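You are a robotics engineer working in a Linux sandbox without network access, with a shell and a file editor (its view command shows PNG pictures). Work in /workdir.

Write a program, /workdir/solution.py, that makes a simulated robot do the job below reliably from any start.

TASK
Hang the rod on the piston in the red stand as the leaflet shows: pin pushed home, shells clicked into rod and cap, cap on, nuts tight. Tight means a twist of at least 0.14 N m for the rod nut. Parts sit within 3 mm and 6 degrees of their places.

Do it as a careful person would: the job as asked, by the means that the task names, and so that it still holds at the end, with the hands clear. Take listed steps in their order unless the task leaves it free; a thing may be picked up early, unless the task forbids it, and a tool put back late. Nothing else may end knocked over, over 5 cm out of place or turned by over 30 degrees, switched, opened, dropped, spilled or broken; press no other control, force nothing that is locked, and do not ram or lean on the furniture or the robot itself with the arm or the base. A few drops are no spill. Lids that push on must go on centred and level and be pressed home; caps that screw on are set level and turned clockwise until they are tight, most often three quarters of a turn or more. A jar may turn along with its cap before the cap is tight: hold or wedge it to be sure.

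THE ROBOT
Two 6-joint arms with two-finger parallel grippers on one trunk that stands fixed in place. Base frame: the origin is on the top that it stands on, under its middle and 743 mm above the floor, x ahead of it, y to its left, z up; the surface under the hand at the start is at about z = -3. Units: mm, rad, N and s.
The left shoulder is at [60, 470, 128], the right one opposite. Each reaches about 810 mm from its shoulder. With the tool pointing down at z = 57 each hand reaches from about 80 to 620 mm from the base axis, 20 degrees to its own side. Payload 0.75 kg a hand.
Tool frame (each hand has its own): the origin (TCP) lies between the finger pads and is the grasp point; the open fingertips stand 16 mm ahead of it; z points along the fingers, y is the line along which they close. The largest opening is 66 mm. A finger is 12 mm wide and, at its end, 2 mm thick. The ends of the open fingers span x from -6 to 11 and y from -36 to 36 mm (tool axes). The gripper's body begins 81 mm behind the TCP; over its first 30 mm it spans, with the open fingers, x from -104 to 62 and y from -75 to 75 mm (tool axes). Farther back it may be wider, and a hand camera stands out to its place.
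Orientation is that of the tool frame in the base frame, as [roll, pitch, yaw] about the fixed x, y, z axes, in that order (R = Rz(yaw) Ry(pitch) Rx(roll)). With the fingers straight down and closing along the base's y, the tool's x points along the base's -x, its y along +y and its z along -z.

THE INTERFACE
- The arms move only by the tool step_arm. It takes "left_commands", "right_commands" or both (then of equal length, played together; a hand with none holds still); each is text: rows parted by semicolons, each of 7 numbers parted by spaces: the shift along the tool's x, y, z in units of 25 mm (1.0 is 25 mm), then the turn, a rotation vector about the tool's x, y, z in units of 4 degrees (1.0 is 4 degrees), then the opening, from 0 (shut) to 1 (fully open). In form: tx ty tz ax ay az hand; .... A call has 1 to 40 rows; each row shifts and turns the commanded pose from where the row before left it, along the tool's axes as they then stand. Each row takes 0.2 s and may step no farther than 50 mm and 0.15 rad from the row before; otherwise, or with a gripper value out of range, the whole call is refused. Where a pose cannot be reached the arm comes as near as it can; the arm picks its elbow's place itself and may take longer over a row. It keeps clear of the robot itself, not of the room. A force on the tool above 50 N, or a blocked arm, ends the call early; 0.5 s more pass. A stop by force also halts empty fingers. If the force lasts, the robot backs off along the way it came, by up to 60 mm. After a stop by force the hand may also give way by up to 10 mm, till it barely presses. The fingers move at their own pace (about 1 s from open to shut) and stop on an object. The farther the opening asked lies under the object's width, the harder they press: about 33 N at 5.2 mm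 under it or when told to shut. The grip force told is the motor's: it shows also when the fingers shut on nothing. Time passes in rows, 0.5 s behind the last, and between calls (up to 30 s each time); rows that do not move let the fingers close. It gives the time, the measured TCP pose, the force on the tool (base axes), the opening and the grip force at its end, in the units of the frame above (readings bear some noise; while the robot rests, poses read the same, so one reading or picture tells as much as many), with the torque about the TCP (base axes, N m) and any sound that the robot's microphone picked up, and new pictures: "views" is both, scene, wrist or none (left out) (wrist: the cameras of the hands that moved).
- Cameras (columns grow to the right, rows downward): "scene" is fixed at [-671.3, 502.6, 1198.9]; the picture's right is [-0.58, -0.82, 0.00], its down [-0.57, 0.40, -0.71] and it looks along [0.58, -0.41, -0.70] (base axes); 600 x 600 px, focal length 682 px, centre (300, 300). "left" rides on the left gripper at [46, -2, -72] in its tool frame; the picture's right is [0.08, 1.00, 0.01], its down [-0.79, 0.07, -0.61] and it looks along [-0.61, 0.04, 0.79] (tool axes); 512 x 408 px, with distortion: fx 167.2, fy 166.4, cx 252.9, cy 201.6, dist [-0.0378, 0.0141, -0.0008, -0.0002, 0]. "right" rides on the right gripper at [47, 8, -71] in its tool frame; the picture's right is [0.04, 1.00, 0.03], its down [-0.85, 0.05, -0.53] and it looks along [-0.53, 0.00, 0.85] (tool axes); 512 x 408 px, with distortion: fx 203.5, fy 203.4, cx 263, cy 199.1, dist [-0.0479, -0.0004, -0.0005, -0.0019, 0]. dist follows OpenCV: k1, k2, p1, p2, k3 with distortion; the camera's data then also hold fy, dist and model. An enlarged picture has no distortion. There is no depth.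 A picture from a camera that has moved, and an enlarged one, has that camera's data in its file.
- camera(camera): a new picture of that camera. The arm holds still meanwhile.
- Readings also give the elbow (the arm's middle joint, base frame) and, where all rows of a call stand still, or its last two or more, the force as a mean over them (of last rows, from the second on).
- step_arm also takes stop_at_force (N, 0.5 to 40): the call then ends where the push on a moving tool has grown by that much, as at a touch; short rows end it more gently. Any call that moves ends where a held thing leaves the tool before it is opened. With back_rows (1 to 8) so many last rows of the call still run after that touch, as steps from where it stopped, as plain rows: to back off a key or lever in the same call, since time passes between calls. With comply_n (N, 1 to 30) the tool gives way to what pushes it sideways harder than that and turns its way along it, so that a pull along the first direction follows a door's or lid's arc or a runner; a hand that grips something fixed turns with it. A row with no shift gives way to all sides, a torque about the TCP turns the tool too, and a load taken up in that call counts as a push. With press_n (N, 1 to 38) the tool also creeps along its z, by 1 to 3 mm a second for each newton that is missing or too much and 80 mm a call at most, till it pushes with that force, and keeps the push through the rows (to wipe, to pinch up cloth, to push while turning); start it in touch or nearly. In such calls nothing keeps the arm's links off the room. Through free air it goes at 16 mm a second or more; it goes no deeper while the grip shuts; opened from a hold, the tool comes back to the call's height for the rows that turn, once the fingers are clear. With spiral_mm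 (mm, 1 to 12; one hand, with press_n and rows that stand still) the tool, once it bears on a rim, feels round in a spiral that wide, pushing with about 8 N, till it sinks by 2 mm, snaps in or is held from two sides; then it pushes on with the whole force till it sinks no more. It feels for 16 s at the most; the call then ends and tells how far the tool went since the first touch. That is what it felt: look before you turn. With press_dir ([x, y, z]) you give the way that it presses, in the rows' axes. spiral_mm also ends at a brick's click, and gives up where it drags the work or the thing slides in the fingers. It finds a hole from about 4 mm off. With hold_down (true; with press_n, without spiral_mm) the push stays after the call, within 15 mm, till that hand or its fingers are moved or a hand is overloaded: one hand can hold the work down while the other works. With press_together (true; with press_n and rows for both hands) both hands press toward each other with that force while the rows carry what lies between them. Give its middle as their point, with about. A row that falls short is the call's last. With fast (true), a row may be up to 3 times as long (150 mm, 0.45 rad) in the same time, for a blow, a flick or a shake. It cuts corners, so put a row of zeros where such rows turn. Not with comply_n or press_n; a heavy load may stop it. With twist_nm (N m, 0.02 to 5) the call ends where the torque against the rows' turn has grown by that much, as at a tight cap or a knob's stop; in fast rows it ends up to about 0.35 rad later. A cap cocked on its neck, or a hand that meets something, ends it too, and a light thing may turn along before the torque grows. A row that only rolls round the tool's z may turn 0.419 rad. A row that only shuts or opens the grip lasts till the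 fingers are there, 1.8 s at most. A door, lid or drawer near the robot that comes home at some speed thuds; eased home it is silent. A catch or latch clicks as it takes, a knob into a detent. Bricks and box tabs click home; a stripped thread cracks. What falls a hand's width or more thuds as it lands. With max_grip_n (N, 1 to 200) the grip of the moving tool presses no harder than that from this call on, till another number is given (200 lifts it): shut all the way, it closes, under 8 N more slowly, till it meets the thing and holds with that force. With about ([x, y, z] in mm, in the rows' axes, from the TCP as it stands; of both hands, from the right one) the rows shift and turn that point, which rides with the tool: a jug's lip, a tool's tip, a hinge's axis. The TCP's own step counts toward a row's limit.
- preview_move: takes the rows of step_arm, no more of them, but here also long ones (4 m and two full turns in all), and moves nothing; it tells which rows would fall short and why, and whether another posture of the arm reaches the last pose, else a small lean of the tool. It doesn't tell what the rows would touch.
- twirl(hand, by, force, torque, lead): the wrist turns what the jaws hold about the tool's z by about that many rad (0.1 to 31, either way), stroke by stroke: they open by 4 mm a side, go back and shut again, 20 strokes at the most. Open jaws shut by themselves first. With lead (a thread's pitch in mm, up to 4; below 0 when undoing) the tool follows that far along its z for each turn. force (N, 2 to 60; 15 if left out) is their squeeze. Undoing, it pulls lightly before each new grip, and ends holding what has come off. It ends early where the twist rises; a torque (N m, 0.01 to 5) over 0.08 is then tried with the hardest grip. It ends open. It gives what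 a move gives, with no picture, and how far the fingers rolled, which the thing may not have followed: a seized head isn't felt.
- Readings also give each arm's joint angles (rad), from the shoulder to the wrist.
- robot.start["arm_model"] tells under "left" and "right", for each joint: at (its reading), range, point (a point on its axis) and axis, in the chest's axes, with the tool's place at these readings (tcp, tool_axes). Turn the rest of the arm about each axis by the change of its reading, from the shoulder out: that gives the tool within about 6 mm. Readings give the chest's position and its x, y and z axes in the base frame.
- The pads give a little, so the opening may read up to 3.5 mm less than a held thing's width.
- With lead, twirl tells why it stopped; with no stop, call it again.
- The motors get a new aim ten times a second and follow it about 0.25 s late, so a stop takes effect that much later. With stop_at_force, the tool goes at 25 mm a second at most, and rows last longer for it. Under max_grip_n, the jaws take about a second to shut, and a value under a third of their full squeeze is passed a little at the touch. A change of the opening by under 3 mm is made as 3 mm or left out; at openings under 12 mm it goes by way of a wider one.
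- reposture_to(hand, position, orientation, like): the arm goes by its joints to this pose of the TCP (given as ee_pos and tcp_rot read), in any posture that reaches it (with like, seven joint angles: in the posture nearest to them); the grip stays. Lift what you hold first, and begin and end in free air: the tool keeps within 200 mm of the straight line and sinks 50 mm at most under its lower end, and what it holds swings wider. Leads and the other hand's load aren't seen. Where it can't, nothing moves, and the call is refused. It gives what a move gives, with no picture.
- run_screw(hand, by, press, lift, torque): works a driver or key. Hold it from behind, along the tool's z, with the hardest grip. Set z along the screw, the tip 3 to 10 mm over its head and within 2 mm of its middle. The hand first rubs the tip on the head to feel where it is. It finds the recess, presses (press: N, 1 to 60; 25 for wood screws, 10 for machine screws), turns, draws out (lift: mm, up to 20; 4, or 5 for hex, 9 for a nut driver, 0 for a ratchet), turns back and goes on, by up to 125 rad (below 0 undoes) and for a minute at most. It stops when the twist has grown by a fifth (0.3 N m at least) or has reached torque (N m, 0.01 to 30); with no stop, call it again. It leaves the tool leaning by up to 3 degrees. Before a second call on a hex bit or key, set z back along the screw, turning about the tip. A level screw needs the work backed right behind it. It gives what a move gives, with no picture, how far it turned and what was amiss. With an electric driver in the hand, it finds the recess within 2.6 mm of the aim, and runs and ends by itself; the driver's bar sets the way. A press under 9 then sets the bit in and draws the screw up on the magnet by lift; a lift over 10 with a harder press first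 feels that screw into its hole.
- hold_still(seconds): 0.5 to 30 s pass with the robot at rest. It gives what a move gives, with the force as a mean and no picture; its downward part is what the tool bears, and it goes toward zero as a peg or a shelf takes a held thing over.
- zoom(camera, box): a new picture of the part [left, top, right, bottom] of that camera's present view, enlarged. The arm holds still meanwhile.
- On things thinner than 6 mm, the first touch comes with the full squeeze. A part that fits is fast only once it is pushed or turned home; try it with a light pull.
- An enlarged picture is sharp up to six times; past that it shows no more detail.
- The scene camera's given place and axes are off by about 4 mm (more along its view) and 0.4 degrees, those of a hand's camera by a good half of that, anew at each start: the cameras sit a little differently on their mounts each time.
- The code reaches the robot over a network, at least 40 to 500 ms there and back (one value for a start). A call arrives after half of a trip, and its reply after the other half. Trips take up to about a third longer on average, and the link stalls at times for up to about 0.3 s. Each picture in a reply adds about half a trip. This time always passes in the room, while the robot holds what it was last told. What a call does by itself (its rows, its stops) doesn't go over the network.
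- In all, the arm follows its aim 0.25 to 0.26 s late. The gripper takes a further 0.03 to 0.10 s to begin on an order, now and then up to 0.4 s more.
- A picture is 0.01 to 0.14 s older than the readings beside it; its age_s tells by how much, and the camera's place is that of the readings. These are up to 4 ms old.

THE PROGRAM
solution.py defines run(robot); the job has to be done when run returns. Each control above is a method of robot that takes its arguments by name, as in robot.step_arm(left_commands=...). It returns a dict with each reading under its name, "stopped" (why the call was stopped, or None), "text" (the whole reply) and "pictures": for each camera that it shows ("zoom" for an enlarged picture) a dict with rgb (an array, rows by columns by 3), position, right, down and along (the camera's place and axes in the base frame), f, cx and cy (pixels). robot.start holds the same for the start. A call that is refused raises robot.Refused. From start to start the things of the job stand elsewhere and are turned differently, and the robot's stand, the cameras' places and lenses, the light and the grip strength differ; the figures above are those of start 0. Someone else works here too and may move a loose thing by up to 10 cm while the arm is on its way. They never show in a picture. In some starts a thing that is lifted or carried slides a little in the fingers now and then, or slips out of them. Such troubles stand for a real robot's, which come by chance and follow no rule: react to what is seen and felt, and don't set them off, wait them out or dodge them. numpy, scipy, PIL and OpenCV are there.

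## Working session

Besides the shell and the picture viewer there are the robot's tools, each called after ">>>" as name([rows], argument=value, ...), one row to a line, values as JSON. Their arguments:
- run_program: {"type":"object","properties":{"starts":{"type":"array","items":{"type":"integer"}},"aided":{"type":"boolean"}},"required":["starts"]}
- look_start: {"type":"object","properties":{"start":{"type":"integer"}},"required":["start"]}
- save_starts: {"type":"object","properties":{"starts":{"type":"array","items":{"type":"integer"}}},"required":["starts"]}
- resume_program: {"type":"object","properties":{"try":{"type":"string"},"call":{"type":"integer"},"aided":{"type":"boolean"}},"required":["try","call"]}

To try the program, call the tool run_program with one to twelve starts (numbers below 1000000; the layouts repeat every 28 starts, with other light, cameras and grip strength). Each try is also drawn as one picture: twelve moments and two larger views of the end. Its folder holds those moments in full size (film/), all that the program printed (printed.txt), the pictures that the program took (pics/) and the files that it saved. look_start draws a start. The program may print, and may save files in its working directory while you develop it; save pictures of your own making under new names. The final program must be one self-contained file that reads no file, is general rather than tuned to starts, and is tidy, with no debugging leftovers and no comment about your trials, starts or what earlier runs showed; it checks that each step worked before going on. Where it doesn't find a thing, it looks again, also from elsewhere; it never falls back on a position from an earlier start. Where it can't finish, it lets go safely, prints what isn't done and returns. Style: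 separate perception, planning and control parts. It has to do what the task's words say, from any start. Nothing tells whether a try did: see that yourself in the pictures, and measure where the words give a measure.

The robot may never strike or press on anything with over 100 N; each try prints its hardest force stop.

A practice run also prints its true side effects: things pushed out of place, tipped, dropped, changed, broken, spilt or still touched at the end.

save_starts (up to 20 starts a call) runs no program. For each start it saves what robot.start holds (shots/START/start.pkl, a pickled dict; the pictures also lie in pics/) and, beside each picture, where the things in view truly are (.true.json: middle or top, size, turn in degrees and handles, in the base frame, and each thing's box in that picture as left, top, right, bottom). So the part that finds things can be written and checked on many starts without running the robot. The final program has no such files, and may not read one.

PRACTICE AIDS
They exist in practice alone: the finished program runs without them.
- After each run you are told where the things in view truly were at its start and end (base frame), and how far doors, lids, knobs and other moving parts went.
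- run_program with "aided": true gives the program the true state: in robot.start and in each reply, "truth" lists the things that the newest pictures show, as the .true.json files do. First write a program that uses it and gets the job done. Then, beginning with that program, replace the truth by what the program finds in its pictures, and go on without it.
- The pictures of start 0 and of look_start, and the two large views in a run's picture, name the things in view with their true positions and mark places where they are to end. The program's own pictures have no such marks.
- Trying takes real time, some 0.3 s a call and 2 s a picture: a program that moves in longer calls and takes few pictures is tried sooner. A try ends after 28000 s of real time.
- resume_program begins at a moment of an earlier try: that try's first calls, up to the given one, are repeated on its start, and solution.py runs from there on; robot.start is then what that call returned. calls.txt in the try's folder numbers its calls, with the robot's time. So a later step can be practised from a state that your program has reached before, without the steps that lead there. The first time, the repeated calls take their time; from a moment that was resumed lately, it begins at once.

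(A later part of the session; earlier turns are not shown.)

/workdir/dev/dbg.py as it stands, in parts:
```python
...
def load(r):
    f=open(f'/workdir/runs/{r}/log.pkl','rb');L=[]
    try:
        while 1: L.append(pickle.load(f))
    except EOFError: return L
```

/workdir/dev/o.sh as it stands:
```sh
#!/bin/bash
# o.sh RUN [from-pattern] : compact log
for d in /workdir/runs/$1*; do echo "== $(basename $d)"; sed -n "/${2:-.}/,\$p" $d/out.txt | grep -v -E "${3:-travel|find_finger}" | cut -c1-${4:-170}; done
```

```bash
cd /workdir; R=$(ls runs | tail -1); dev/o.sh $R . "find_mast|travel" 300; cd dev; python3 - $R <<'E'
from dbg import *
for n,i,k,x in load(sys.argv[1]):
    if n=='twirl': print(i,x['right_joint angles'],x['right_ee_pos'],x['right_wrist_force'],x['right_wrist_torque'],x['right_width'])
    if n=='zoom' and k['camera']=='scene': print('   ',i,[(t['name'][-3:],t['centre'],t['yaw'],t['tilt']) for t in x['truth'] if t['name'][-3:] in('nut','rod') and t['centre'][2]>50])
E
```

```text
== 021_start10
[485 838s c1] resumed /workdir/runs/020_start10/ck_put_cap.key 0.00
[490 847s c1] fit67 sight nut sc 0.44 [222, 180] [-1.86 2.46 0.22 -0.06 0.4 0.52] sl [0.33 0.3 ]
[493 851s c1] fit68 sight nut sc 0.42 [204, 180] [0.49 0.06 0.15 0.05 0.13 0.16] sl [0.25 0.19]
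[494 854s c1] settle right 0 err [-0.02 -0.13 0.68] deg 0.16
[496 856s c1] push right 2 missing -0.14 err [ 1.36 1.08 -0.13] deg 0.21 F [-0.1, 0.3, 2.1]
[507 883s c3] fit69 align rod sc 0.47 [50, 207, 293] [ 0.26 -0.02 0.05 0.08 0.12 -0.07] sl [0.46 1.49 0.23]
[507 883s c3] fit70 align nut sc 0.37 [165, 144, 116] [ 0.18 -0.16 0.11 -0.02 -1.05 0.41] sl [0.03 0.07 0.11]
[507 883s c3] align nut in rod [ -1.01 -30.18 162.51 -0.75 -0.75 -119.67] w 11.50
[511 890s c4] settle right 3 err [0.07 0.29 0.41] deg 0.10
[514 890s c4] fit71 align rod sc 0.48 [39, 200, 276] [ 0.17 -0.06 0.1 0.06 -0.01 0.04] sl [1.19 1.22 0.23]
[514 890s c4] fit72 align nut sc 0.38 [165, 142, 117] [ 0.21 0.18 -0.62 0.17 -0.26 0.04] sl [0.07 0.06 0.13]
[514 890s c4] align nut in rod [ -0.04 -29.4 156.56 -0.31 -0.48 -120. ] w 11.50
[516 894s c4] settle right 1 err [-0.22 0.05 0.46] deg 0.03
[523 904s c4] push right 7 missing 4.61 err [ 0.53 -1.28 4.61] deg 0.35 F [1.5, 0.9, 9.4]
[526 904s c4] fit73 align rod sc 0.51 [38, 172, 242] [ 0.12 0.08 -0.07 0.46 0.01 0.33] sl [0.54 1.2 0.3 ]
[526 904s c4] fit74 align nut sc 0.36 [164, 144, 122] [-0.12 -0.18 0.91 0.14 -0.59 -0.03] sl [0.03 0.09 0.03]
[526 904s c4] align nut in rod [ -0.01 -29.64 151.66 -0.45 -0.84 -120.2 ] w 11.50
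[526 904s c4]    TRUTH rod[ 0  0 73] y180 t0 cap[  1  -1 139] y0 t180 shell[  0  -1 112] y0 t0 shell[  1  -1 135] y0 t180 nut[  3 -30 159] y60 t0
[526 904s c4] CHECKPOINT set_nut call 526
[527 957s c4]   >> twirl stopped: the force on the tool changed by as much as was asked; the commanded pose is now the measured one | fingers rolled: 2.985 | strokes: 3
[530 963s c4]   >> twirl fingers rolled: 0.0 | strokes: 0 | stopped: the jaws are shut, and hold nothing
[533 967s c5]   >> twirl fingers rolled: 0.0 | strokes: 0 | stopped: the jaws are shut, and hold nothing
[536 970s c5]   >> twirl fingers rolled: 0.0 | strokes: 0 | stopped: the jaws are shut, and hold nothing
[539 973s c5]   >> twirl fingers rolled: 0.0 | strokes: 0 | stopped: the jaws are shut, and hold nothing
[542 976s c5]   >> twirl fingers rolled: 0.0 | strokes: 0 | stopped: the jaws are shut, and hold nothing
[544 976s c5]    TRUTH rod[ 1  0 73] y180 t0 cap[  1  -1 139] y0 t180 shell[  1  -1 112] y0 t0 shell[  1  -1 135] y0 t180 nut[  3 -30 158] y250 t0
[544 976s c5] CHECKPOINT try_twirl call 544
    490 [('rod', [159.0, 24.0, 106.0], 4.0, 0)]
    493 [('rod', [159.0, 24.0, 106.0], 4.0, 0)]
    507 [('rod', [159.0, 24.0, 106.0], 4.0, 0), ('nut', [160.0, -6.0, 203.0], -116.0, 0)]
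    514 [('rod', [159.0, 24.0, 106.0], 4.0, 0), ('nut', [161.0, -5.0, 197.0], -117.0, 0)]
    526 [('rod', [159.0, 24.0, 106.0], 4.0, 0), ('nut', [162.0, -6.0, 192.0], -116.0, 0)]
527 [1.309, 0.426, 0.0, 0.941, 0.098, 1.82, 2.986] [161.4, -18.3, 238.9] [-1.0, -2.8, -3.0] [0.08, -0.06, -0.02] 66.0
    529 [('rod', [159.0, 24.0, 106.0], 4.0, 0), ('nut', [161.0, -6.0, 191.0], 74.0, 0)]
530 [1.309, 0.422, 0.0, 0.953, 0.099, 1.813, 2.986] [161.2, -18.9, 236.5] [1.7, 4.6, 0.4] [-0.06, 0.0, 0.05] 0.0
    532 [('rod', [159.0, 24.0, 106.0], 4.0, 0), ('nut', [161.0, -6.0, 191.0], 74.0, 0)]
533 [1.309, 0.422, 0.0, 0.953, 0.099, 1.813, 2.986] [161.2, -18.9, 236.5] [-0.1, 3.8, 1.2] [-0.06, -0.04, 0.05] 0.0
    535 [('rod', [159.0, 24.0, 106.0], 4.0, 0), ('nut', [161.0, -6.0, 191.0], 74.0, 0)]
536 [1.309, 0.422, 0.0, 0.953, 0.099, 1.813, 2.986] [161.2, -18.9, 236.5] [0.8, 4.6, 0.4] [-0.06, -0.02, 0.04] 0.0
    538 [('rod', [159.0, 24.0, 106.0], 4.0, 0), ('nut', [161.0, -6.0, 191.0], 74.0, 0)]
539 [1.309, 0.422, 0.0, 0.953, 0.099, 1.813, 2.986] [161.2, -18.9, 236.5] [0.6, 3.9, -1.4] [-0.08, -0.04, 0.03] 0.0
    541 [('rod', [159.0, 24.0, 106.0], 4.0, 0), ('nut', [161.0, -6.0, 191.0], 74.0, 0)]
542 [1.309, 0.422, 0.0, 0.953, 0.099, 1.813, 2.986] [161.2, -18.9, 236.5] [1.1, 4.3, 0.5] [-0.08, -0.01, 0.01] 0.0
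    544 [('rod', [159.0, 24.0, 106.0], 4.0, 0), ('nut', [161.0, -6.0, 191.0], 74.0, 0)]
```

```bash
cd /workdir && wc -l src/*.py dev/*.py
```

```text
   100 src/00_head.py
   228 src/10_view.py
   110 src/11_shapes.py
   126 src/12_edges.py
   152 src/13_parts.py
    83 src/20_kinematics.py
    85 src/21_calibration.py
   193 src/22_space.py
    50 src/23_grasps.py
   110 src/24_planner.py
   114 src/30_arm.py
    87 src/31_hand.py
   200 src/32_cell.py
    66 src/33_handling.py
   183 src/34_job.py
    28 dev/col0.py
    76 dev/dbg.py
    45 dev/dims.py
    15 dev/e1.py
    54 dev/e2.py
    66 dev/e3.py
     6 dev/e4.py
    20 dev/e5.py
    21 dev/e6.py
    32 dev/fing.py
    76 dev/kin0.py
  1915 dev/lib.py
    57 dev/loc0.py
    25 dev/models0.py
    14 dev/mont.py
    18 dev/ov.py
    20 dev/rect.py
    12 dev/t1.py
    25 dev/t10.py
     7 dev/t11.py
    11 dev/t2.py
    20 dev/t3.py
    26 dev/t4.py
    32 dev/t5.py
    42 dev/t6.py
    16 dev/t7.py
    16 dev/t8.py
    19 dev/t9.py
     7 dev/tl.py
    33 dev/tr.py
     5 dev/v1.py
  4646 total
```

```bash
cd /workdir && cat src/00_head.py src/10_view.py src/11_shapes.py src/12_edges.py
```

```text
"""Hangs a connecting rod on a piston: rod, pin, shells, cap and nuts.

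PERCEPTION  locates the cameras on the bench's own speckle and fits edge models of the parts.
PLANNING    holds the arms' kinematics, their calibration, clearances and the choice of grasps.
CONTROL     drives the soft joints and carries out the leaflet's steps, checking each one.

Lengths are in mm and angles in rad. Poses are 4 x 4 matrices in the base frame.
"""
import copy
import itertools
from collections import namedtuple

import cv2
import numpy as np
from scipy.optimize import least_squares
from scipy.spatial import ConvexHull
from scipy.spatial.distance import cdist
from scipy.spatial.transform import Rotation

HANDS = ('left', 'right')
EX, EY, EZ = np.eye(3)
DEG = np.pi / 180
MAX_WIDTH = 66.5


class Failed(Exception):
    """A step did not work out."""


def rot(axis, angle):
    """Rotation matrix about the x (0), y (1) or z (2) axis."""
    c, s = np.cos(angle), np.sin(angle)
    i, j = (axis + 1) % 3, (axis + 2) % 3
    R = np.eye(3)
    R[i, i], R[i, j], R[j, i], R[j, j] = c, -s, s, c
    return R


def pose(R=None, p=(0, 0, 0)):
    T = np.eye(4)
    if R is not None:
        T[:3, :3] = R
    T[:3, 3] = p
    return T


def shift(p):
    return pose(None, p)


def turn(axis, angle):
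    return pose(rot(axis, angle))


def inv(T):
    return pose(T[:3, :3].T, -T[:3, :3].T @ T[:3, 3])


def apply(T, points):
    return np.asarray(points, float) @ T[:3, :3].T + T[:3, 3]


def twist(x):
    """Pose from a shift and a rotation vector."""
    return pose(cv2.Rodrigues(np.array(x[3:6], float))[0], x[:3])


def untwist(T):
    return np.r_[T[:3, 3], Rotation.from_matrix(T[:3, :3]).as_rotvec()]


def between(A, B, share):
    """The pose part of the way from A to B."""
    return A @ twist(untwist(inv(A) @ B) * share)


def gap(A, B):
    """Distance and angle between two poses."""
    x = untwist(inv(A) @ B)
    return norm(x[:3]), norm(x[3:])


def norm(v):
    return np.linalg.norm(v, axis=-1)


def unit(v):
    v = np.asarray(v, float)
    return v / np.maximum(norm(v), 1e-12)[..., None]


def wrap(angle):
    return (angle + np.pi) % (2 * np.pi) - np.pi


def frame(z, y, p=(0, 0, 0)):
    """Pose with the given z axis and its y axis as near to y as can be."""
    z = unit(z)
    x = unit(np.cross(y, z))
    return pose(np.column_stack([x, np.cross(z, x), z]), p)
# ======================================================================================
# PERCEPTION
# ======================================================================================

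class View:
    """A picture as an ideal pinhole camera sees it, with the best known pose of that camera."""

    def __init__(self, picture, T=None):
        self.rgb = picture['rgb']
        self.K = np.array([[picture['f'], 0, picture['cx'] - 0.5],
                           [0, picture.get('fy', picture['f']), picture['cy'] - 0.5], [0, 0, 1]])
        self.dist = np.array(picture.get('dist', np.zeros(5)), float)
        self.size = self.rgb.shape[1::-1]
        if self.dist.any():
            maps = cv2.initUndistortRectifyMap(self.K, self.dist, None, self.K, self.size, cv2.CV_32F)
            self.rgb = cv2.remap(self.rgb, *maps, cv2.INTER_CUBIC)
        u, _, vt = np.linalg.svd(np.array([picture['right'], picture['down'], picture['along']]).T)
        self.told = pose(u @ vt, picture['position'])
        self.T = self.told if T is None else T
        self.blockers = []
        self.cache = {}

    def project(self, points, T=None):
        local = apply(inv(self.T if T is None else T), points)
        return local[..., :2] / np.maximum(local[..., 2:], 1) * np.diag(self.K)[:2] + self.K[:2, 2]

    def holds(self, uv, margin=0):
        return np.all((uv >= margin) & (uv <= np.array(self.size) - 1 - margin), axis=-1)

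    def rays(self, uv):
        """Directions of pixels in the camera's own axes."""
        xy = (np.asarray(uv, float) - self.K[:2, 2]) / np.diag(self.K)[:2]
        return np.concatenate([xy, np.ones_like(xy[..., :1])], axis=-1)

    def hit(self, uv, z, T=None):
        """Where pixels meet the level plane at height z."""
        T = self.T if T is None else T
        d = self.rays(uv) @ T[:3, :3].T
        return T[:3, 3] + d * (z - T[2, 3]) / np.minimum(d[..., 2:], -1e-3)

    def pixel_size(self, points):
        return np.maximum((points - self.T[:3, 3]) @ self.T[:3, 2], 1) / self.K[0, 0]

    def box(self, points, most=6):
        """Zoom box round some points, in the pixels of the camera's raw picture."""
        size = np.array(self.size)
        uv = np.clip(self.project(points), 0, size)
        uv = cv2.projectPoints(self.rays(uv), np.zeros(3), np.zeros(3), self.K, self.dist)[0][:, 0]
        half = size / 2 * np.clip((np.ptp(uv, axis=0) / size).max(), 1 / most, 0.9)
        middle = np.clip((uv.min(0) + uv.max(0)) / 2, half, size - half)
        return [int(round(v)) for v in (*(middle - half), *(middle + half))]

    def logs(self):
        return np.log(self.rgb.astype(np.float32) + 12)

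    def contours(self):
        """Squared colour gradients as doubled-angle vectors; grain alone stays below one."""
        if 'contours' not in self.cache:
            image = blur(np.sqrt(self.rgb + np.float32(10)), 0.8)
            gx, gy = cv2.Sobel(image, -1, 1, 0), cv2.Sobel(image, -1, 0, 1)
            field = blur(np.dstack([(gx * gx - gy * gy).sum(2), 2 * (gx * gy).sum(2)]), 0.6)
            self.cache['contours'] = field / np.float32(np.clip(12 * np.percentile(norm(field[::4, ::4]), 30), 1, 8))
        return self.cache['contours']

    def slid(self, pixels):
        """This view with all that it expects to see shifted in the picture."""
        view = copy.copy(self)
        view.K = self.K.copy()
        view.K[:2, 2] += pixels
        return view

    def hidden(self, points, owner=None):
        """Which points lie behind other bodies, given as (shape, pose), that stand in this view's way."""
        hidden = np.zeros(len(points), bool)
        eye = self.T[:3, 3]
        sight = unit(points - eye)
        for shape, T in self.blockers:
            near = norm(np.cross(sight, apply(T, shape.middle) - eye)) < norm(shape.high - shape.middle)
            if shape is not owner and near.any():
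                hidden[near] |= shape.blocks(apply(inv(T), points[near]), apply(inv(T), eye))
        return hidden


def blur(image, sigma):
    return cv2.GaussianBlur(image.astype(np.float32), (0, 0), sigma)


def grow(mask, radius):
    """Dilates a mask, or erodes it when the radius is negative."""
    kernel = cv2.getStructuringElement(cv2.MORPH_ELLIPSE, (2 * abs(radius) + 1,) * 2)
    return (cv2.dilate if radius > 0 else cv2.erode)(mask.astype(np.uint8), kernel) > 0


def match_patches(a, b, half, radius, step, least=0.6):
    """Pairs of (column, row) where a patch of image a is found again in image b."""
    full = [cv2.boxFilter((m != 0).astype(np.float32), -1, (2 * half + 1,) * 2) for m in (a, b)]
    wanted = np.zeros(a.shape, bool)
    wanted[half:-half:step, half:-half:step] = True
    wanted &= (full[0] > 0.8) & (full[1] > (0.7 if radius < half else -1))
    wide = half + radius
    padded = np.pad(b, wide)
    pairs = []
    for i, j in np.argwhere(wanted):
        patch = a[i - half:i + half + 1, j - half:j + half + 1]
        if patch.std() < 0.012:
            continue
        score = cv2.matchTemplate(padded[i:i + 2 * wide + 1, j:j + 2 * wide + 1], patch, cv2.TM_CCORR_NORMED)
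        _, peak, _, (u, v) = cv2.minMaxLoc(np.where(score < 0.999, score, 0))
        if peak < least or min(u, v) == 0 or max(u, v) == 2 * radius:
            continue
        c = score[v - 1:v + 2, u - 1:u + 2].tolist()
        uu, vv = c[1][0] + c[1][2] - 2 * peak, c[0][1] + c[2][1] - 2 * peak
        uv = (c[0][0] + c[2][2] - c[0][2] - c[2][0]) / 4
        du, dv = (c[1][2] - c[1][0]) / 2, (c[2][1] - c[0][1]) / 2
        det = uu * vv - uv * uv
        if det > 0.12 * (uu + vv) ** 2:
            pairs.append([j, i, j + u - radius - (vv * du - uv * dv) / det,
                          i + v - radius - (uu * dv - uv * du) / det])
    return np.array(pairs).reshape(-1, 2, 2)


class Bench:
    """A map of the chipped paint on the bench top, 1 mm a pixel, on which cameras find themselves."""

    CORNER = np.array([-100., -620.])
    SIZE = (760, 1240)

    def __init__(self):
        self.z = 0.
        self.views = []
        self.speckle = None

    def points(self, pixels):
        xy = np.asarray(pixels, float) + self.CORNER
        return np.concatenate([xy, np.full_like(xy[..., :1], self.z)], axis=-1)

    def flatten(self, view, image, height=0., T=None):
        """An image of the view as seen from straight above, exact at a height over the bench."""
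        plane = np.array([[1, 0, self.CORNER[0]], [0, 1, self.CORNER[1]], [0, 0, self.z + height], [0, 0, 1]])
        H = view.K @ inv(view.T if T is None else T)[:3] @ plane
        return cv2.warpPerspective(image, H, self.SIZE, flags=cv2.INTER_LINEAR | cv2.WARP_INVERSE_MAP)

    def coarseness(self, view, points):
        """How many mm of the bench one pixel of the view covers at these points."""
        sight = points - view.T[:3, 3]
        ahead = np.maximum(sight @ view.T[:3, 2], 1e-3) / norm(sight)
        return np.where(ahead > 0.45, view.pixel_size(points) * norm(sight) / np.abs(sight[..., 2]), 99)

    def sharpness(self, view):
        """Weight of the view at each pixel of the map; zero where it does not show the bench well."""
        grid = np.stack(np.meshgrid(*[np.arange(4.5, n, 10) for n in self.SIZE]), axis=-1)
        coarse = cv2.resize(self.coarseness(view, self.points(grid)).astype(np.float32), self.SIZE)
        inside = self.flatten(view, np.ones(view.rgb.shape[:2], np.float32)) > 0.99
        return (inside & (coarse < 4)) / (1 + coarse ** 2)

    def pattern(self, view):
        """The view's share of the map: how much bluer each spot is than its surroundings."""
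        logs = blur(view.logs(), 0.7)
        tint = self.flatten(view, logs[..., 2] - logs[..., 0])
        light = self.flatten(view, logs[..., 1])
        ok = self.sharpness(view) > 0
        if ok.sum() < 1000:
            return np.zeros_like(tint)
        paint = ok & (tint >= np.percentile(tint[ok], 80))
        ok = grow(ok & (light > np.median(light[paint]) - 0.8) & (tint > np.median(tint[paint]) - 0.7), -3)
        detail = tint - blur(tint * ok, 6) / (blur(ok, 6) + 1e-3)
        return np.clip(blur(detail * ok, 0.8), -0.15, 0.15) * ok

    def redraw(self):
        """Merges the map's views, trusting each where it agrees with the others."""
        patterns = [self.pattern(v) for v in self.views]
        weights = [self.sharpness(v) * (p != 0) for v, p in zip(self.views, patterns)]
        total = sum(w * p for w, p in zip(weights, patterns))
        for w, p in zip(weights, patterns):
            rest = total - w * p
            agreement = blur(p * rest, 4) / np.sqrt(blur(p * p, 4) * blur(rest * rest, 4) + 1e-10)
            w *= 0.02 + np.clip(2.5 * agreement - 1.25, 0, 1)
        self.speckle = sum(w * p for w, p in zip(weights, patterns)) / (sum(weights) + np.float32(1e-9))

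    def locate(self, view, doubt):
        """Corrects the view's pose, which may be off by doubt mm on the bench.

        Returns the square root of the information on that pose, or None without a match.
        """
        before, fit = view.T, None
        stages = [(2, 12, int(doubt / 2) + 1, 11, 5.), (1, 15, 5, 22, 1.5), (1, 13, 2, 15, 0.7)]
        for scale, half, radius, step, tolerance in stages if doubt > 20 else stages[::2]:
            images = [m[::scale, ::scale] for m in (self.pattern(view), self.speckle)]
            pairs = match_patches(*images, half, radius, step, 0.6 if scale == 1 else 0.45) * scale
            if len(pairs) >= 12:
                agree = cv2.findHomography(pairs[:, 0], pairs[:, 1], cv2.RANSAC, tolerance, maxIters=8000)[1]
                pairs = pairs[agree.ravel() > 0]
            if len(pairs) < 12:
                view.T = before
                return None
            seen, points = view.project(self.points(pairs[:, 0])), self.points(pairs[:, 1])
            noise = np.hypot(0.25, 0.2 / view.pixel_size(points))[:, None]
            fit = least_squares(lambda x: ((view.project(points, view.T @ twist(x)) - seen) / noise).ravel(),
                                np.zeros(6), loss='soft_l1', x_scale=np.repeat([1, 0.005], 3))
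            view.T = view.T @ twist(fit.x)
        return np.linalg.cholesky(fit.jac.T @ fit.jac + 1e-6 * np.eye(6)).T

    def adjust(self, fixed):
        """Makes all views agree. The first few share one camera, which may only tilt."""
        patterns = [self.pattern(v) for v in self.views]
        links = []
        for i, j in itertools.combinations(range(len(self.views)), 2):
            pairs = match_patches(patterns[i], patterns[j], 14, 3, 28, 0.75) if j >= fixed else []
            if len(pairs) >= 4:
                ends = [(self.views[n], self.points(pairs[:, k])) for k, n in enumerate((i, j))]
                noise = 0.1 * np.sqrt(1 + sum(self.coarseness(v, p) ** 2 for v, p in ends))
                links.append((i, j, *[v.project(p) for v, p in ends], noise[:, None]))

        def poses(x):
            eye = shift(self.views[0].T[:3, 3])
            tilt = eye @ twist(np.r_[0, 0, 0, x[:2] * 0.007, 0]) @ inv(eye)
            steps = x[2:].reshape(-1, 6) * np.repeat([3, 0.01], 3)
            return ([tilt @ v.T for v in self.views[:fixed]]
                    + [v.T @ twist(s) for v, s in zip(self.views[fixed:], steps)])

        def residuals(x):
            T, V = poses(x), self.views
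            return np.concatenate([x] + [((V[i].hit(a, self.z, T[i]) - V[j].hit(b, self.z, T[j]))[:, :2] / s).ravel()
                                         for i, j, a, b, s in links])

        start = np.zeros(2 + 6 * (len(self.views) - fixed))
        for view, T in zip(self.views, poses(least_squares(residuals, start, loss='soft_l1', max_nfev=20).x)):
            view.T = T
def arc(radius, start=0, end=360, centre=(0, 0)):
    """Points on a circle between two angles in degrees."""
    n = int(abs(end - start) / (15 if radius < 15 else 7.5))
    angles = np.linspace(start, end, n + 1)[:n if abs(end - start) == 360 else None] * DEG
    return list(radius * np.column_stack([np.cos(angles), np.sin(angles)]) + centre)


def hexagon(radius, centre=(0, 0)):
    return arc(radius, centre=centre)[2::4]


def oblong(u0, u1, v0, v1):
    return [(u0, v0), (u1, v0), (u1, v1), (u0, v1)]


def corners(low, high):
    return np.array(list(itertools.product(*zip(low, high))), float)


def mirrored(half):
    """An outline made of one half and its mirror image."""
    return half + [(-u, v) for u, v in half[::-1] if abs(u) > 1e-6]


def edge_points(a, b, left, right):
    """Rows of (point, direction, the normals of both faces) along an edge."""
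    n = int(norm(b - a) / 2.017) + 1
    rows = np.tile([a, unit(b - a), left, right], (n, 1, 1))
    rows[:, 0] += np.outer((np.arange(n) + 0.5) / n, b - a)
    return rows


class Prism:
    """An outline with holes, drawn out along the x (0), y (1) or z (2) axis."""

    def __init__(self, axis, span, *loops):
        self.axes = np.roll(np.eye(3), -1 - axis, axis=0)
        loops = [np.array(loop, float) for loop in loops]
        self.low, self.high = np.r_[loops[0].min(0), min(span)], np.r_[loops[0].max(0), max(span)]
        inside = np.zeros(((self.high - self.low)[1::-1] * 4).astype(int) + 6, np.uint8)
        cv2.fillPoly(inside, [np.round((loop - self.low[:2]) * 4 + 2).astype(np.int32) for loop in loops], 1)
        self.inside = grow(inside, -2)
        edges = []
        for i, loop in enumerate(loops):
            if (cv2.contourArea(loop.astype(np.float32), True) > 0) != (i == 0):
                loop = loop[::-1]
            below, above = (np.column_stack([loop, np.full(len(loop), z)]) for z in sorted(span))
            sides = unit(np.cross(below - np.roll(below, 1, axis=0), EZ))
            for j in range(len(loop)):
                edges += [edge_points(below[j - 1], below[j], sides[j], -EZ),
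                          edge_points(above[j - 1], above[j], sides[j], EZ),
                          edge_points(below[j - 1], above[j - 1], sides[j - 1], sides[j])]
        self.edges = np.concatenate(edges) @ self.axes

    def blocks(self, points, eye):
        """Which points this solid hides from the eye."""
        points, eye = points @ self.axes.T, self.axes @ eye
        sight = eye - points + 1e-9
        ends = np.stack([self.low + 0.2 - points, self.high - 0.2 - points]) / sight
        enter, leave = np.maximum(ends.min(0).max(1), 0), np.minimum(ends.max(0).min(1), 1)
        hit = enter < leave
        t = np.linspace(enter[hit], leave[hit], 24)[..., None]
        cells = ((points[hit, :2] + t * sight[hit, :2] - self.low[:2]) * 4 + 2.5).astype(int)
        hit[hit] = self.inside[cells[..., 1], cells[..., 0]].any(0)
        return hit


class Hull:
    """The convex solid round some points."""

    def __init__(self, points):
        hull = ConvexHull(points)
        self.planes = hull.equations
        normals = self.planes[:, :3]
        self.edges = np.concatenate([
            edge_points(*hull.points[np.delete(hull.simplices[i], k)], normals[i], normals[j])
            for (i, k), j in np.ndenumerate(hull.neighbors) if i < j and normals[i] @ normals[j] < 0.9999])

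    def blocks(self, points, eye):
        near, far = (p @ self.planes[:, :3].T + self.planes[:, 3] + 0.2 for p in (points, eye))
        t = near / (near - far + 1e-9)
        return np.where(near > far, t, 0).max(1, initial=0) < np.where(near > far, 1, t).min(1, initial=1)


class Shape:
    """Solids that make up one body."""

    def __init__(self, *solids, size=1.):
        self.solids, self.size = solids, size
        self.edges = np.concatenate([s.edges for s in solids])
        self.edges[:, 0] *= size
        self.crease = np.sum(self.edges[:, 2] * self.edges[:, 3], axis=1) < 0.8
        self.boxes = size * np.array([[s.edges[:, 0].min(0), s.edges[:, 0].max(0)] for s in solids])
        self.low, self.high = self.boxes[:, 0].min(0), self.boxes[:, 1].max(0)
        self.corners = corners(self.low, self.high)
        self.middle = (self.low + self.high) / 2

    def blocks(self, points, eye):
        return np.any([s.blocks(points / self.size, eye / self.size) for s in self.solids], axis=0)

    def seen(self, view, T, most=400):
        """The edge points and their directions that a view shows of this body at pose T."""
        eye = apply(inv(T), view.T[:3, 3])
        facing = np.einsum('nij,nj->ni', self.edges[:, 2:], eye - self.edges[:, 0]) > 0
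        edges = self.edges[np.where(self.crease, facing.any(1), facing[:, 0] != facing[:, 1])]
        edges = edges[view.holds(view.project(apply(T, edges[:, 0])), 3)]
        edges = edges[::len(edges) // (2 * most) + 1]
        edges = edges[~self.blocks(edges[:, 0], eye)]
        edges = edges[~view.hidden(apply(T, edges[:, 0]), self)]
        return edges[:, 0], edges[:, 1]
class EdgeSearch:
    """Contours that a view shows near a body's edges, and how those edges move with the body's pose."""

    def __init__(self, fit, index):
        view, T = fit.views[index], fit.T
        points, tangents = fit.shape.seen(view, T)
        self.index, self.points, self.count = index, points, len(points)
        if not self.count:
            return
        arms = (points - fit.pivot) * fit.size
        world = apply(T, fit.pivot + arms)
        self.uv = view.project(world)
        lens = np.stack([view.project(world + 0.01 * axis) - self.uv for axis in T[:3, :3].T], axis=2) / 0.01
        along = np.einsum('nij,nj->ni', lens, tangents)
        self.normals = unit(along) @ np.array([[0, 1], [-1, 0]])
        across = np.einsum('ni,nij->nj', self.normals, lens)
        self.J = np.column_stack([across, np.cross(arms, across), np.sum(arms * across, axis=1)])
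        self.pixel = np.median(view.pixel_size(world))
        self.length = np.minimum(norm(along) * self.pixel, 1)
        reach = 2.5 * norm(self.J @ fit.doubt).mean() + (0.4 + 2.5 * fit.slack) / self.pixel
        self.find_contours(view, int(np.clip(reach, 3, 70)) + 2)

    def find_contours(self, view, reach):
        """Keeps the four best contours across each edge point: their offsets in pixels and their strengths."""
        steps = np.arange(-reach, reach + 1)
        grid = (self.uv[:, None] + steps[:, None] * self.normals[:, None]).astype(np.float32)
        field = cv2.remap(view.contours(), grid, None, cv2.INTER_LINEAR)
        u, v = self.normals.T[..., None]
        profile = np.sqrt(np.maximum(field[..., 0] * (u * u - v * v) + field[..., 1] * 2 * u * v, 0))
        a, b, c = profile[:, :-2], profile[:, 1:-1], profile[:, 2:]
        peaks = np.where((b > a) & (b >= c), b, 0)
        best = np.argsort(-peaks * np.exp(-(steps[1:-1] / reach) ** 2), axis=1)[:, :4]
        offsets = steps[1:-1] + np.clip((c - a) / np.maximum(4 * b - 2 * a - 2 * c, 1e-6), -0.5, 0.5)
        self.offsets, peaks = np.take_along_axis(offsets, best, 1), np.take_along_axis(peaks, best, 1)
        self.strengths = peaks ** 2 / (peaks ** 2 + 1) * (0.6 + 0.4 * peaks / (peaks + 4))

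    def support(self, moves, width):
        """How well each contour suits edges moved by so many pixels."""
        return self.strengths * np.exp(-0.5 * ((self.offsets - moves[..., None]) / width) ** 2)

    def rate(self, moves, width):
        """Summed support for many sets of moves."""
        table = self.support(np.arange(-80, 81)[:, None], max(width / self.pixel, 1)).max(-1) * self.length
        rows = np.clip(moves + 80.5, 0, 160).astype(int)
        return table[rows, np.arange(self.count)].sum(1)


class Fit:
    """The pose at which a body's edges lie on the contours of some views.

    The spread gives the doubt in the first guess: three shifts and three turns, along the body's
    axes and about a pivot, and its size. Each view may itself be off by slack mm; the views come
    back set right. The score is the share of the edges that were found.
    """

    def __init__(self, shape, views, T, spread, slack=0.3, pivot=None):
        self.shape, self.views, self.slack = shape, list(views), slack
        self.pivot = shape.middle if pivot is None else np.asarray(pivot, float)
        self.spread = np.r_[spread, 1e-5][:7]
        self.x, self.doubt, self.slides = np.zeros(7), np.diag(self.spread), np.zeros((len(views), 2))
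        self.T, self.size, self.score, self.count = T, 1., 0., 0
        for stage in (self.explore, self.explore, self.register, self.refine, self.refine):
            searches = [EdgeSearch(self, index) for index in range(len(views))]
            self.searches = [s for s in searches if s.count >= 8]
            if not self.searches:
                return
            self.x = self.x + stage()
            self.T = T @ shift(self.pivot) @ twist(self.x) @ shift(-self.pivot)
            self.size = 1 + self.x[6]

    def explore(self):
        """Random search that closes in on the best supported pose."""
        random = np.random.default_rng(0)
        mean, root, length = np.zeros(7), self.doubt, sum(s.length.sum() for s in self.searches)
        for _ in range(4):
            trials = mean + random.standard_normal((300, 7)) @ root.T
            width = max(0.3 * np.mean([norm(s.J @ root).mean() * s.pixel for s in self.searches]), self.slack)
            merit = sum(s.rate(trials @ s.J.T, width) for s in self.searches) / length
            best = trials[np.argsort(0.004 * norm((self.x + trials) / self.spread) ** 2 - merit)[:20]]
            mean = np.average(best, axis=0, weights=1 / np.arange(1, 21))
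            root = np.linalg.cholesky(np.cov(best.T) * 0.8 + root @ root.T * 0.06)
        self.doubt = np.linalg.cholesky(root @ root.T + self.doubt @ self.doubt.T * 0.04)
        return mean

    def register(self):
        """Slides each view on its own to where it suits the body best."""
        grid = np.mgrid[-2.5:2.6:0.25, -2.5:2.6:0.25].reshape(2, -1).T
        for s in self.searches:
            slides = grid * self.slack / s.pixel
            merit = s.rate(slides @ s.normals.T, 0.3) / s.length.sum() - 0.006 * norm(grid) ** 2
            self.slide(s.index, slides[np.argmax(merit)])
        return np.zeros(7)

    def slide(self, index, pixels):
        self.views[index] = self.views[index].slid(pixels)
        self.slides[index] += pixels

    def seen_by(self, index):
        """The body's pose if one of the views was right all along."""
        view = self.views[index]
        return shift(view.T[:3, :2] @ self.slides[index] * view.pixel_size(apply(self.T, self.pivot))) @ self.T

    def refine(self):
        """Least squares on the nearest contours."""
        so_far = np.concatenate([self.x] + [self.slides[s.index] for s in self.searches])
        n = len(so_far)
        prior = 1 / np.r_[self.spread, np.repeat([self.slack / s.pixel for s in self.searches], 2)] ** 2
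        step = np.zeros(n)
        for width in (2.5, 2.5, 1.8, 1.3, 1, 1):
            H, g, found = np.diag(prior), -prior * so_far, 0
            for i, s in enumerate(self.searches):
                J = np.pad(s.J, ((0, 0), (0, n - 7)))
                J[:, 7 + 2 * i:9 + 2 * i] = s.normals
                noise = np.hypot(0.6, 0.12 / s.pixel)
                support = s.support(J @ step, width * noise)
                offsets = s.offsets[np.arange(s.count), support.argmax(1)]
                s.found = support.max(1) * s.length
                weighted = J.T * s.found * min(1, 60 / s.count) / noise ** 2
                H, g, found = H + weighted @ J, g + weighted @ offsets, found + s.found.sum()
            step = np.linalg.solve(H, g)
        for s, pixels in zip(self.searches, step[7:].reshape(-1, 2)):
            self.slide(s.index, pixels)
        self.count = sum(s.length.sum() for s in self.searches)
        self.score = found / self.count
        self.doubt = np.linalg.cholesky(np.linalg.inv(H)[:7, :7])
        return step[:7]
```

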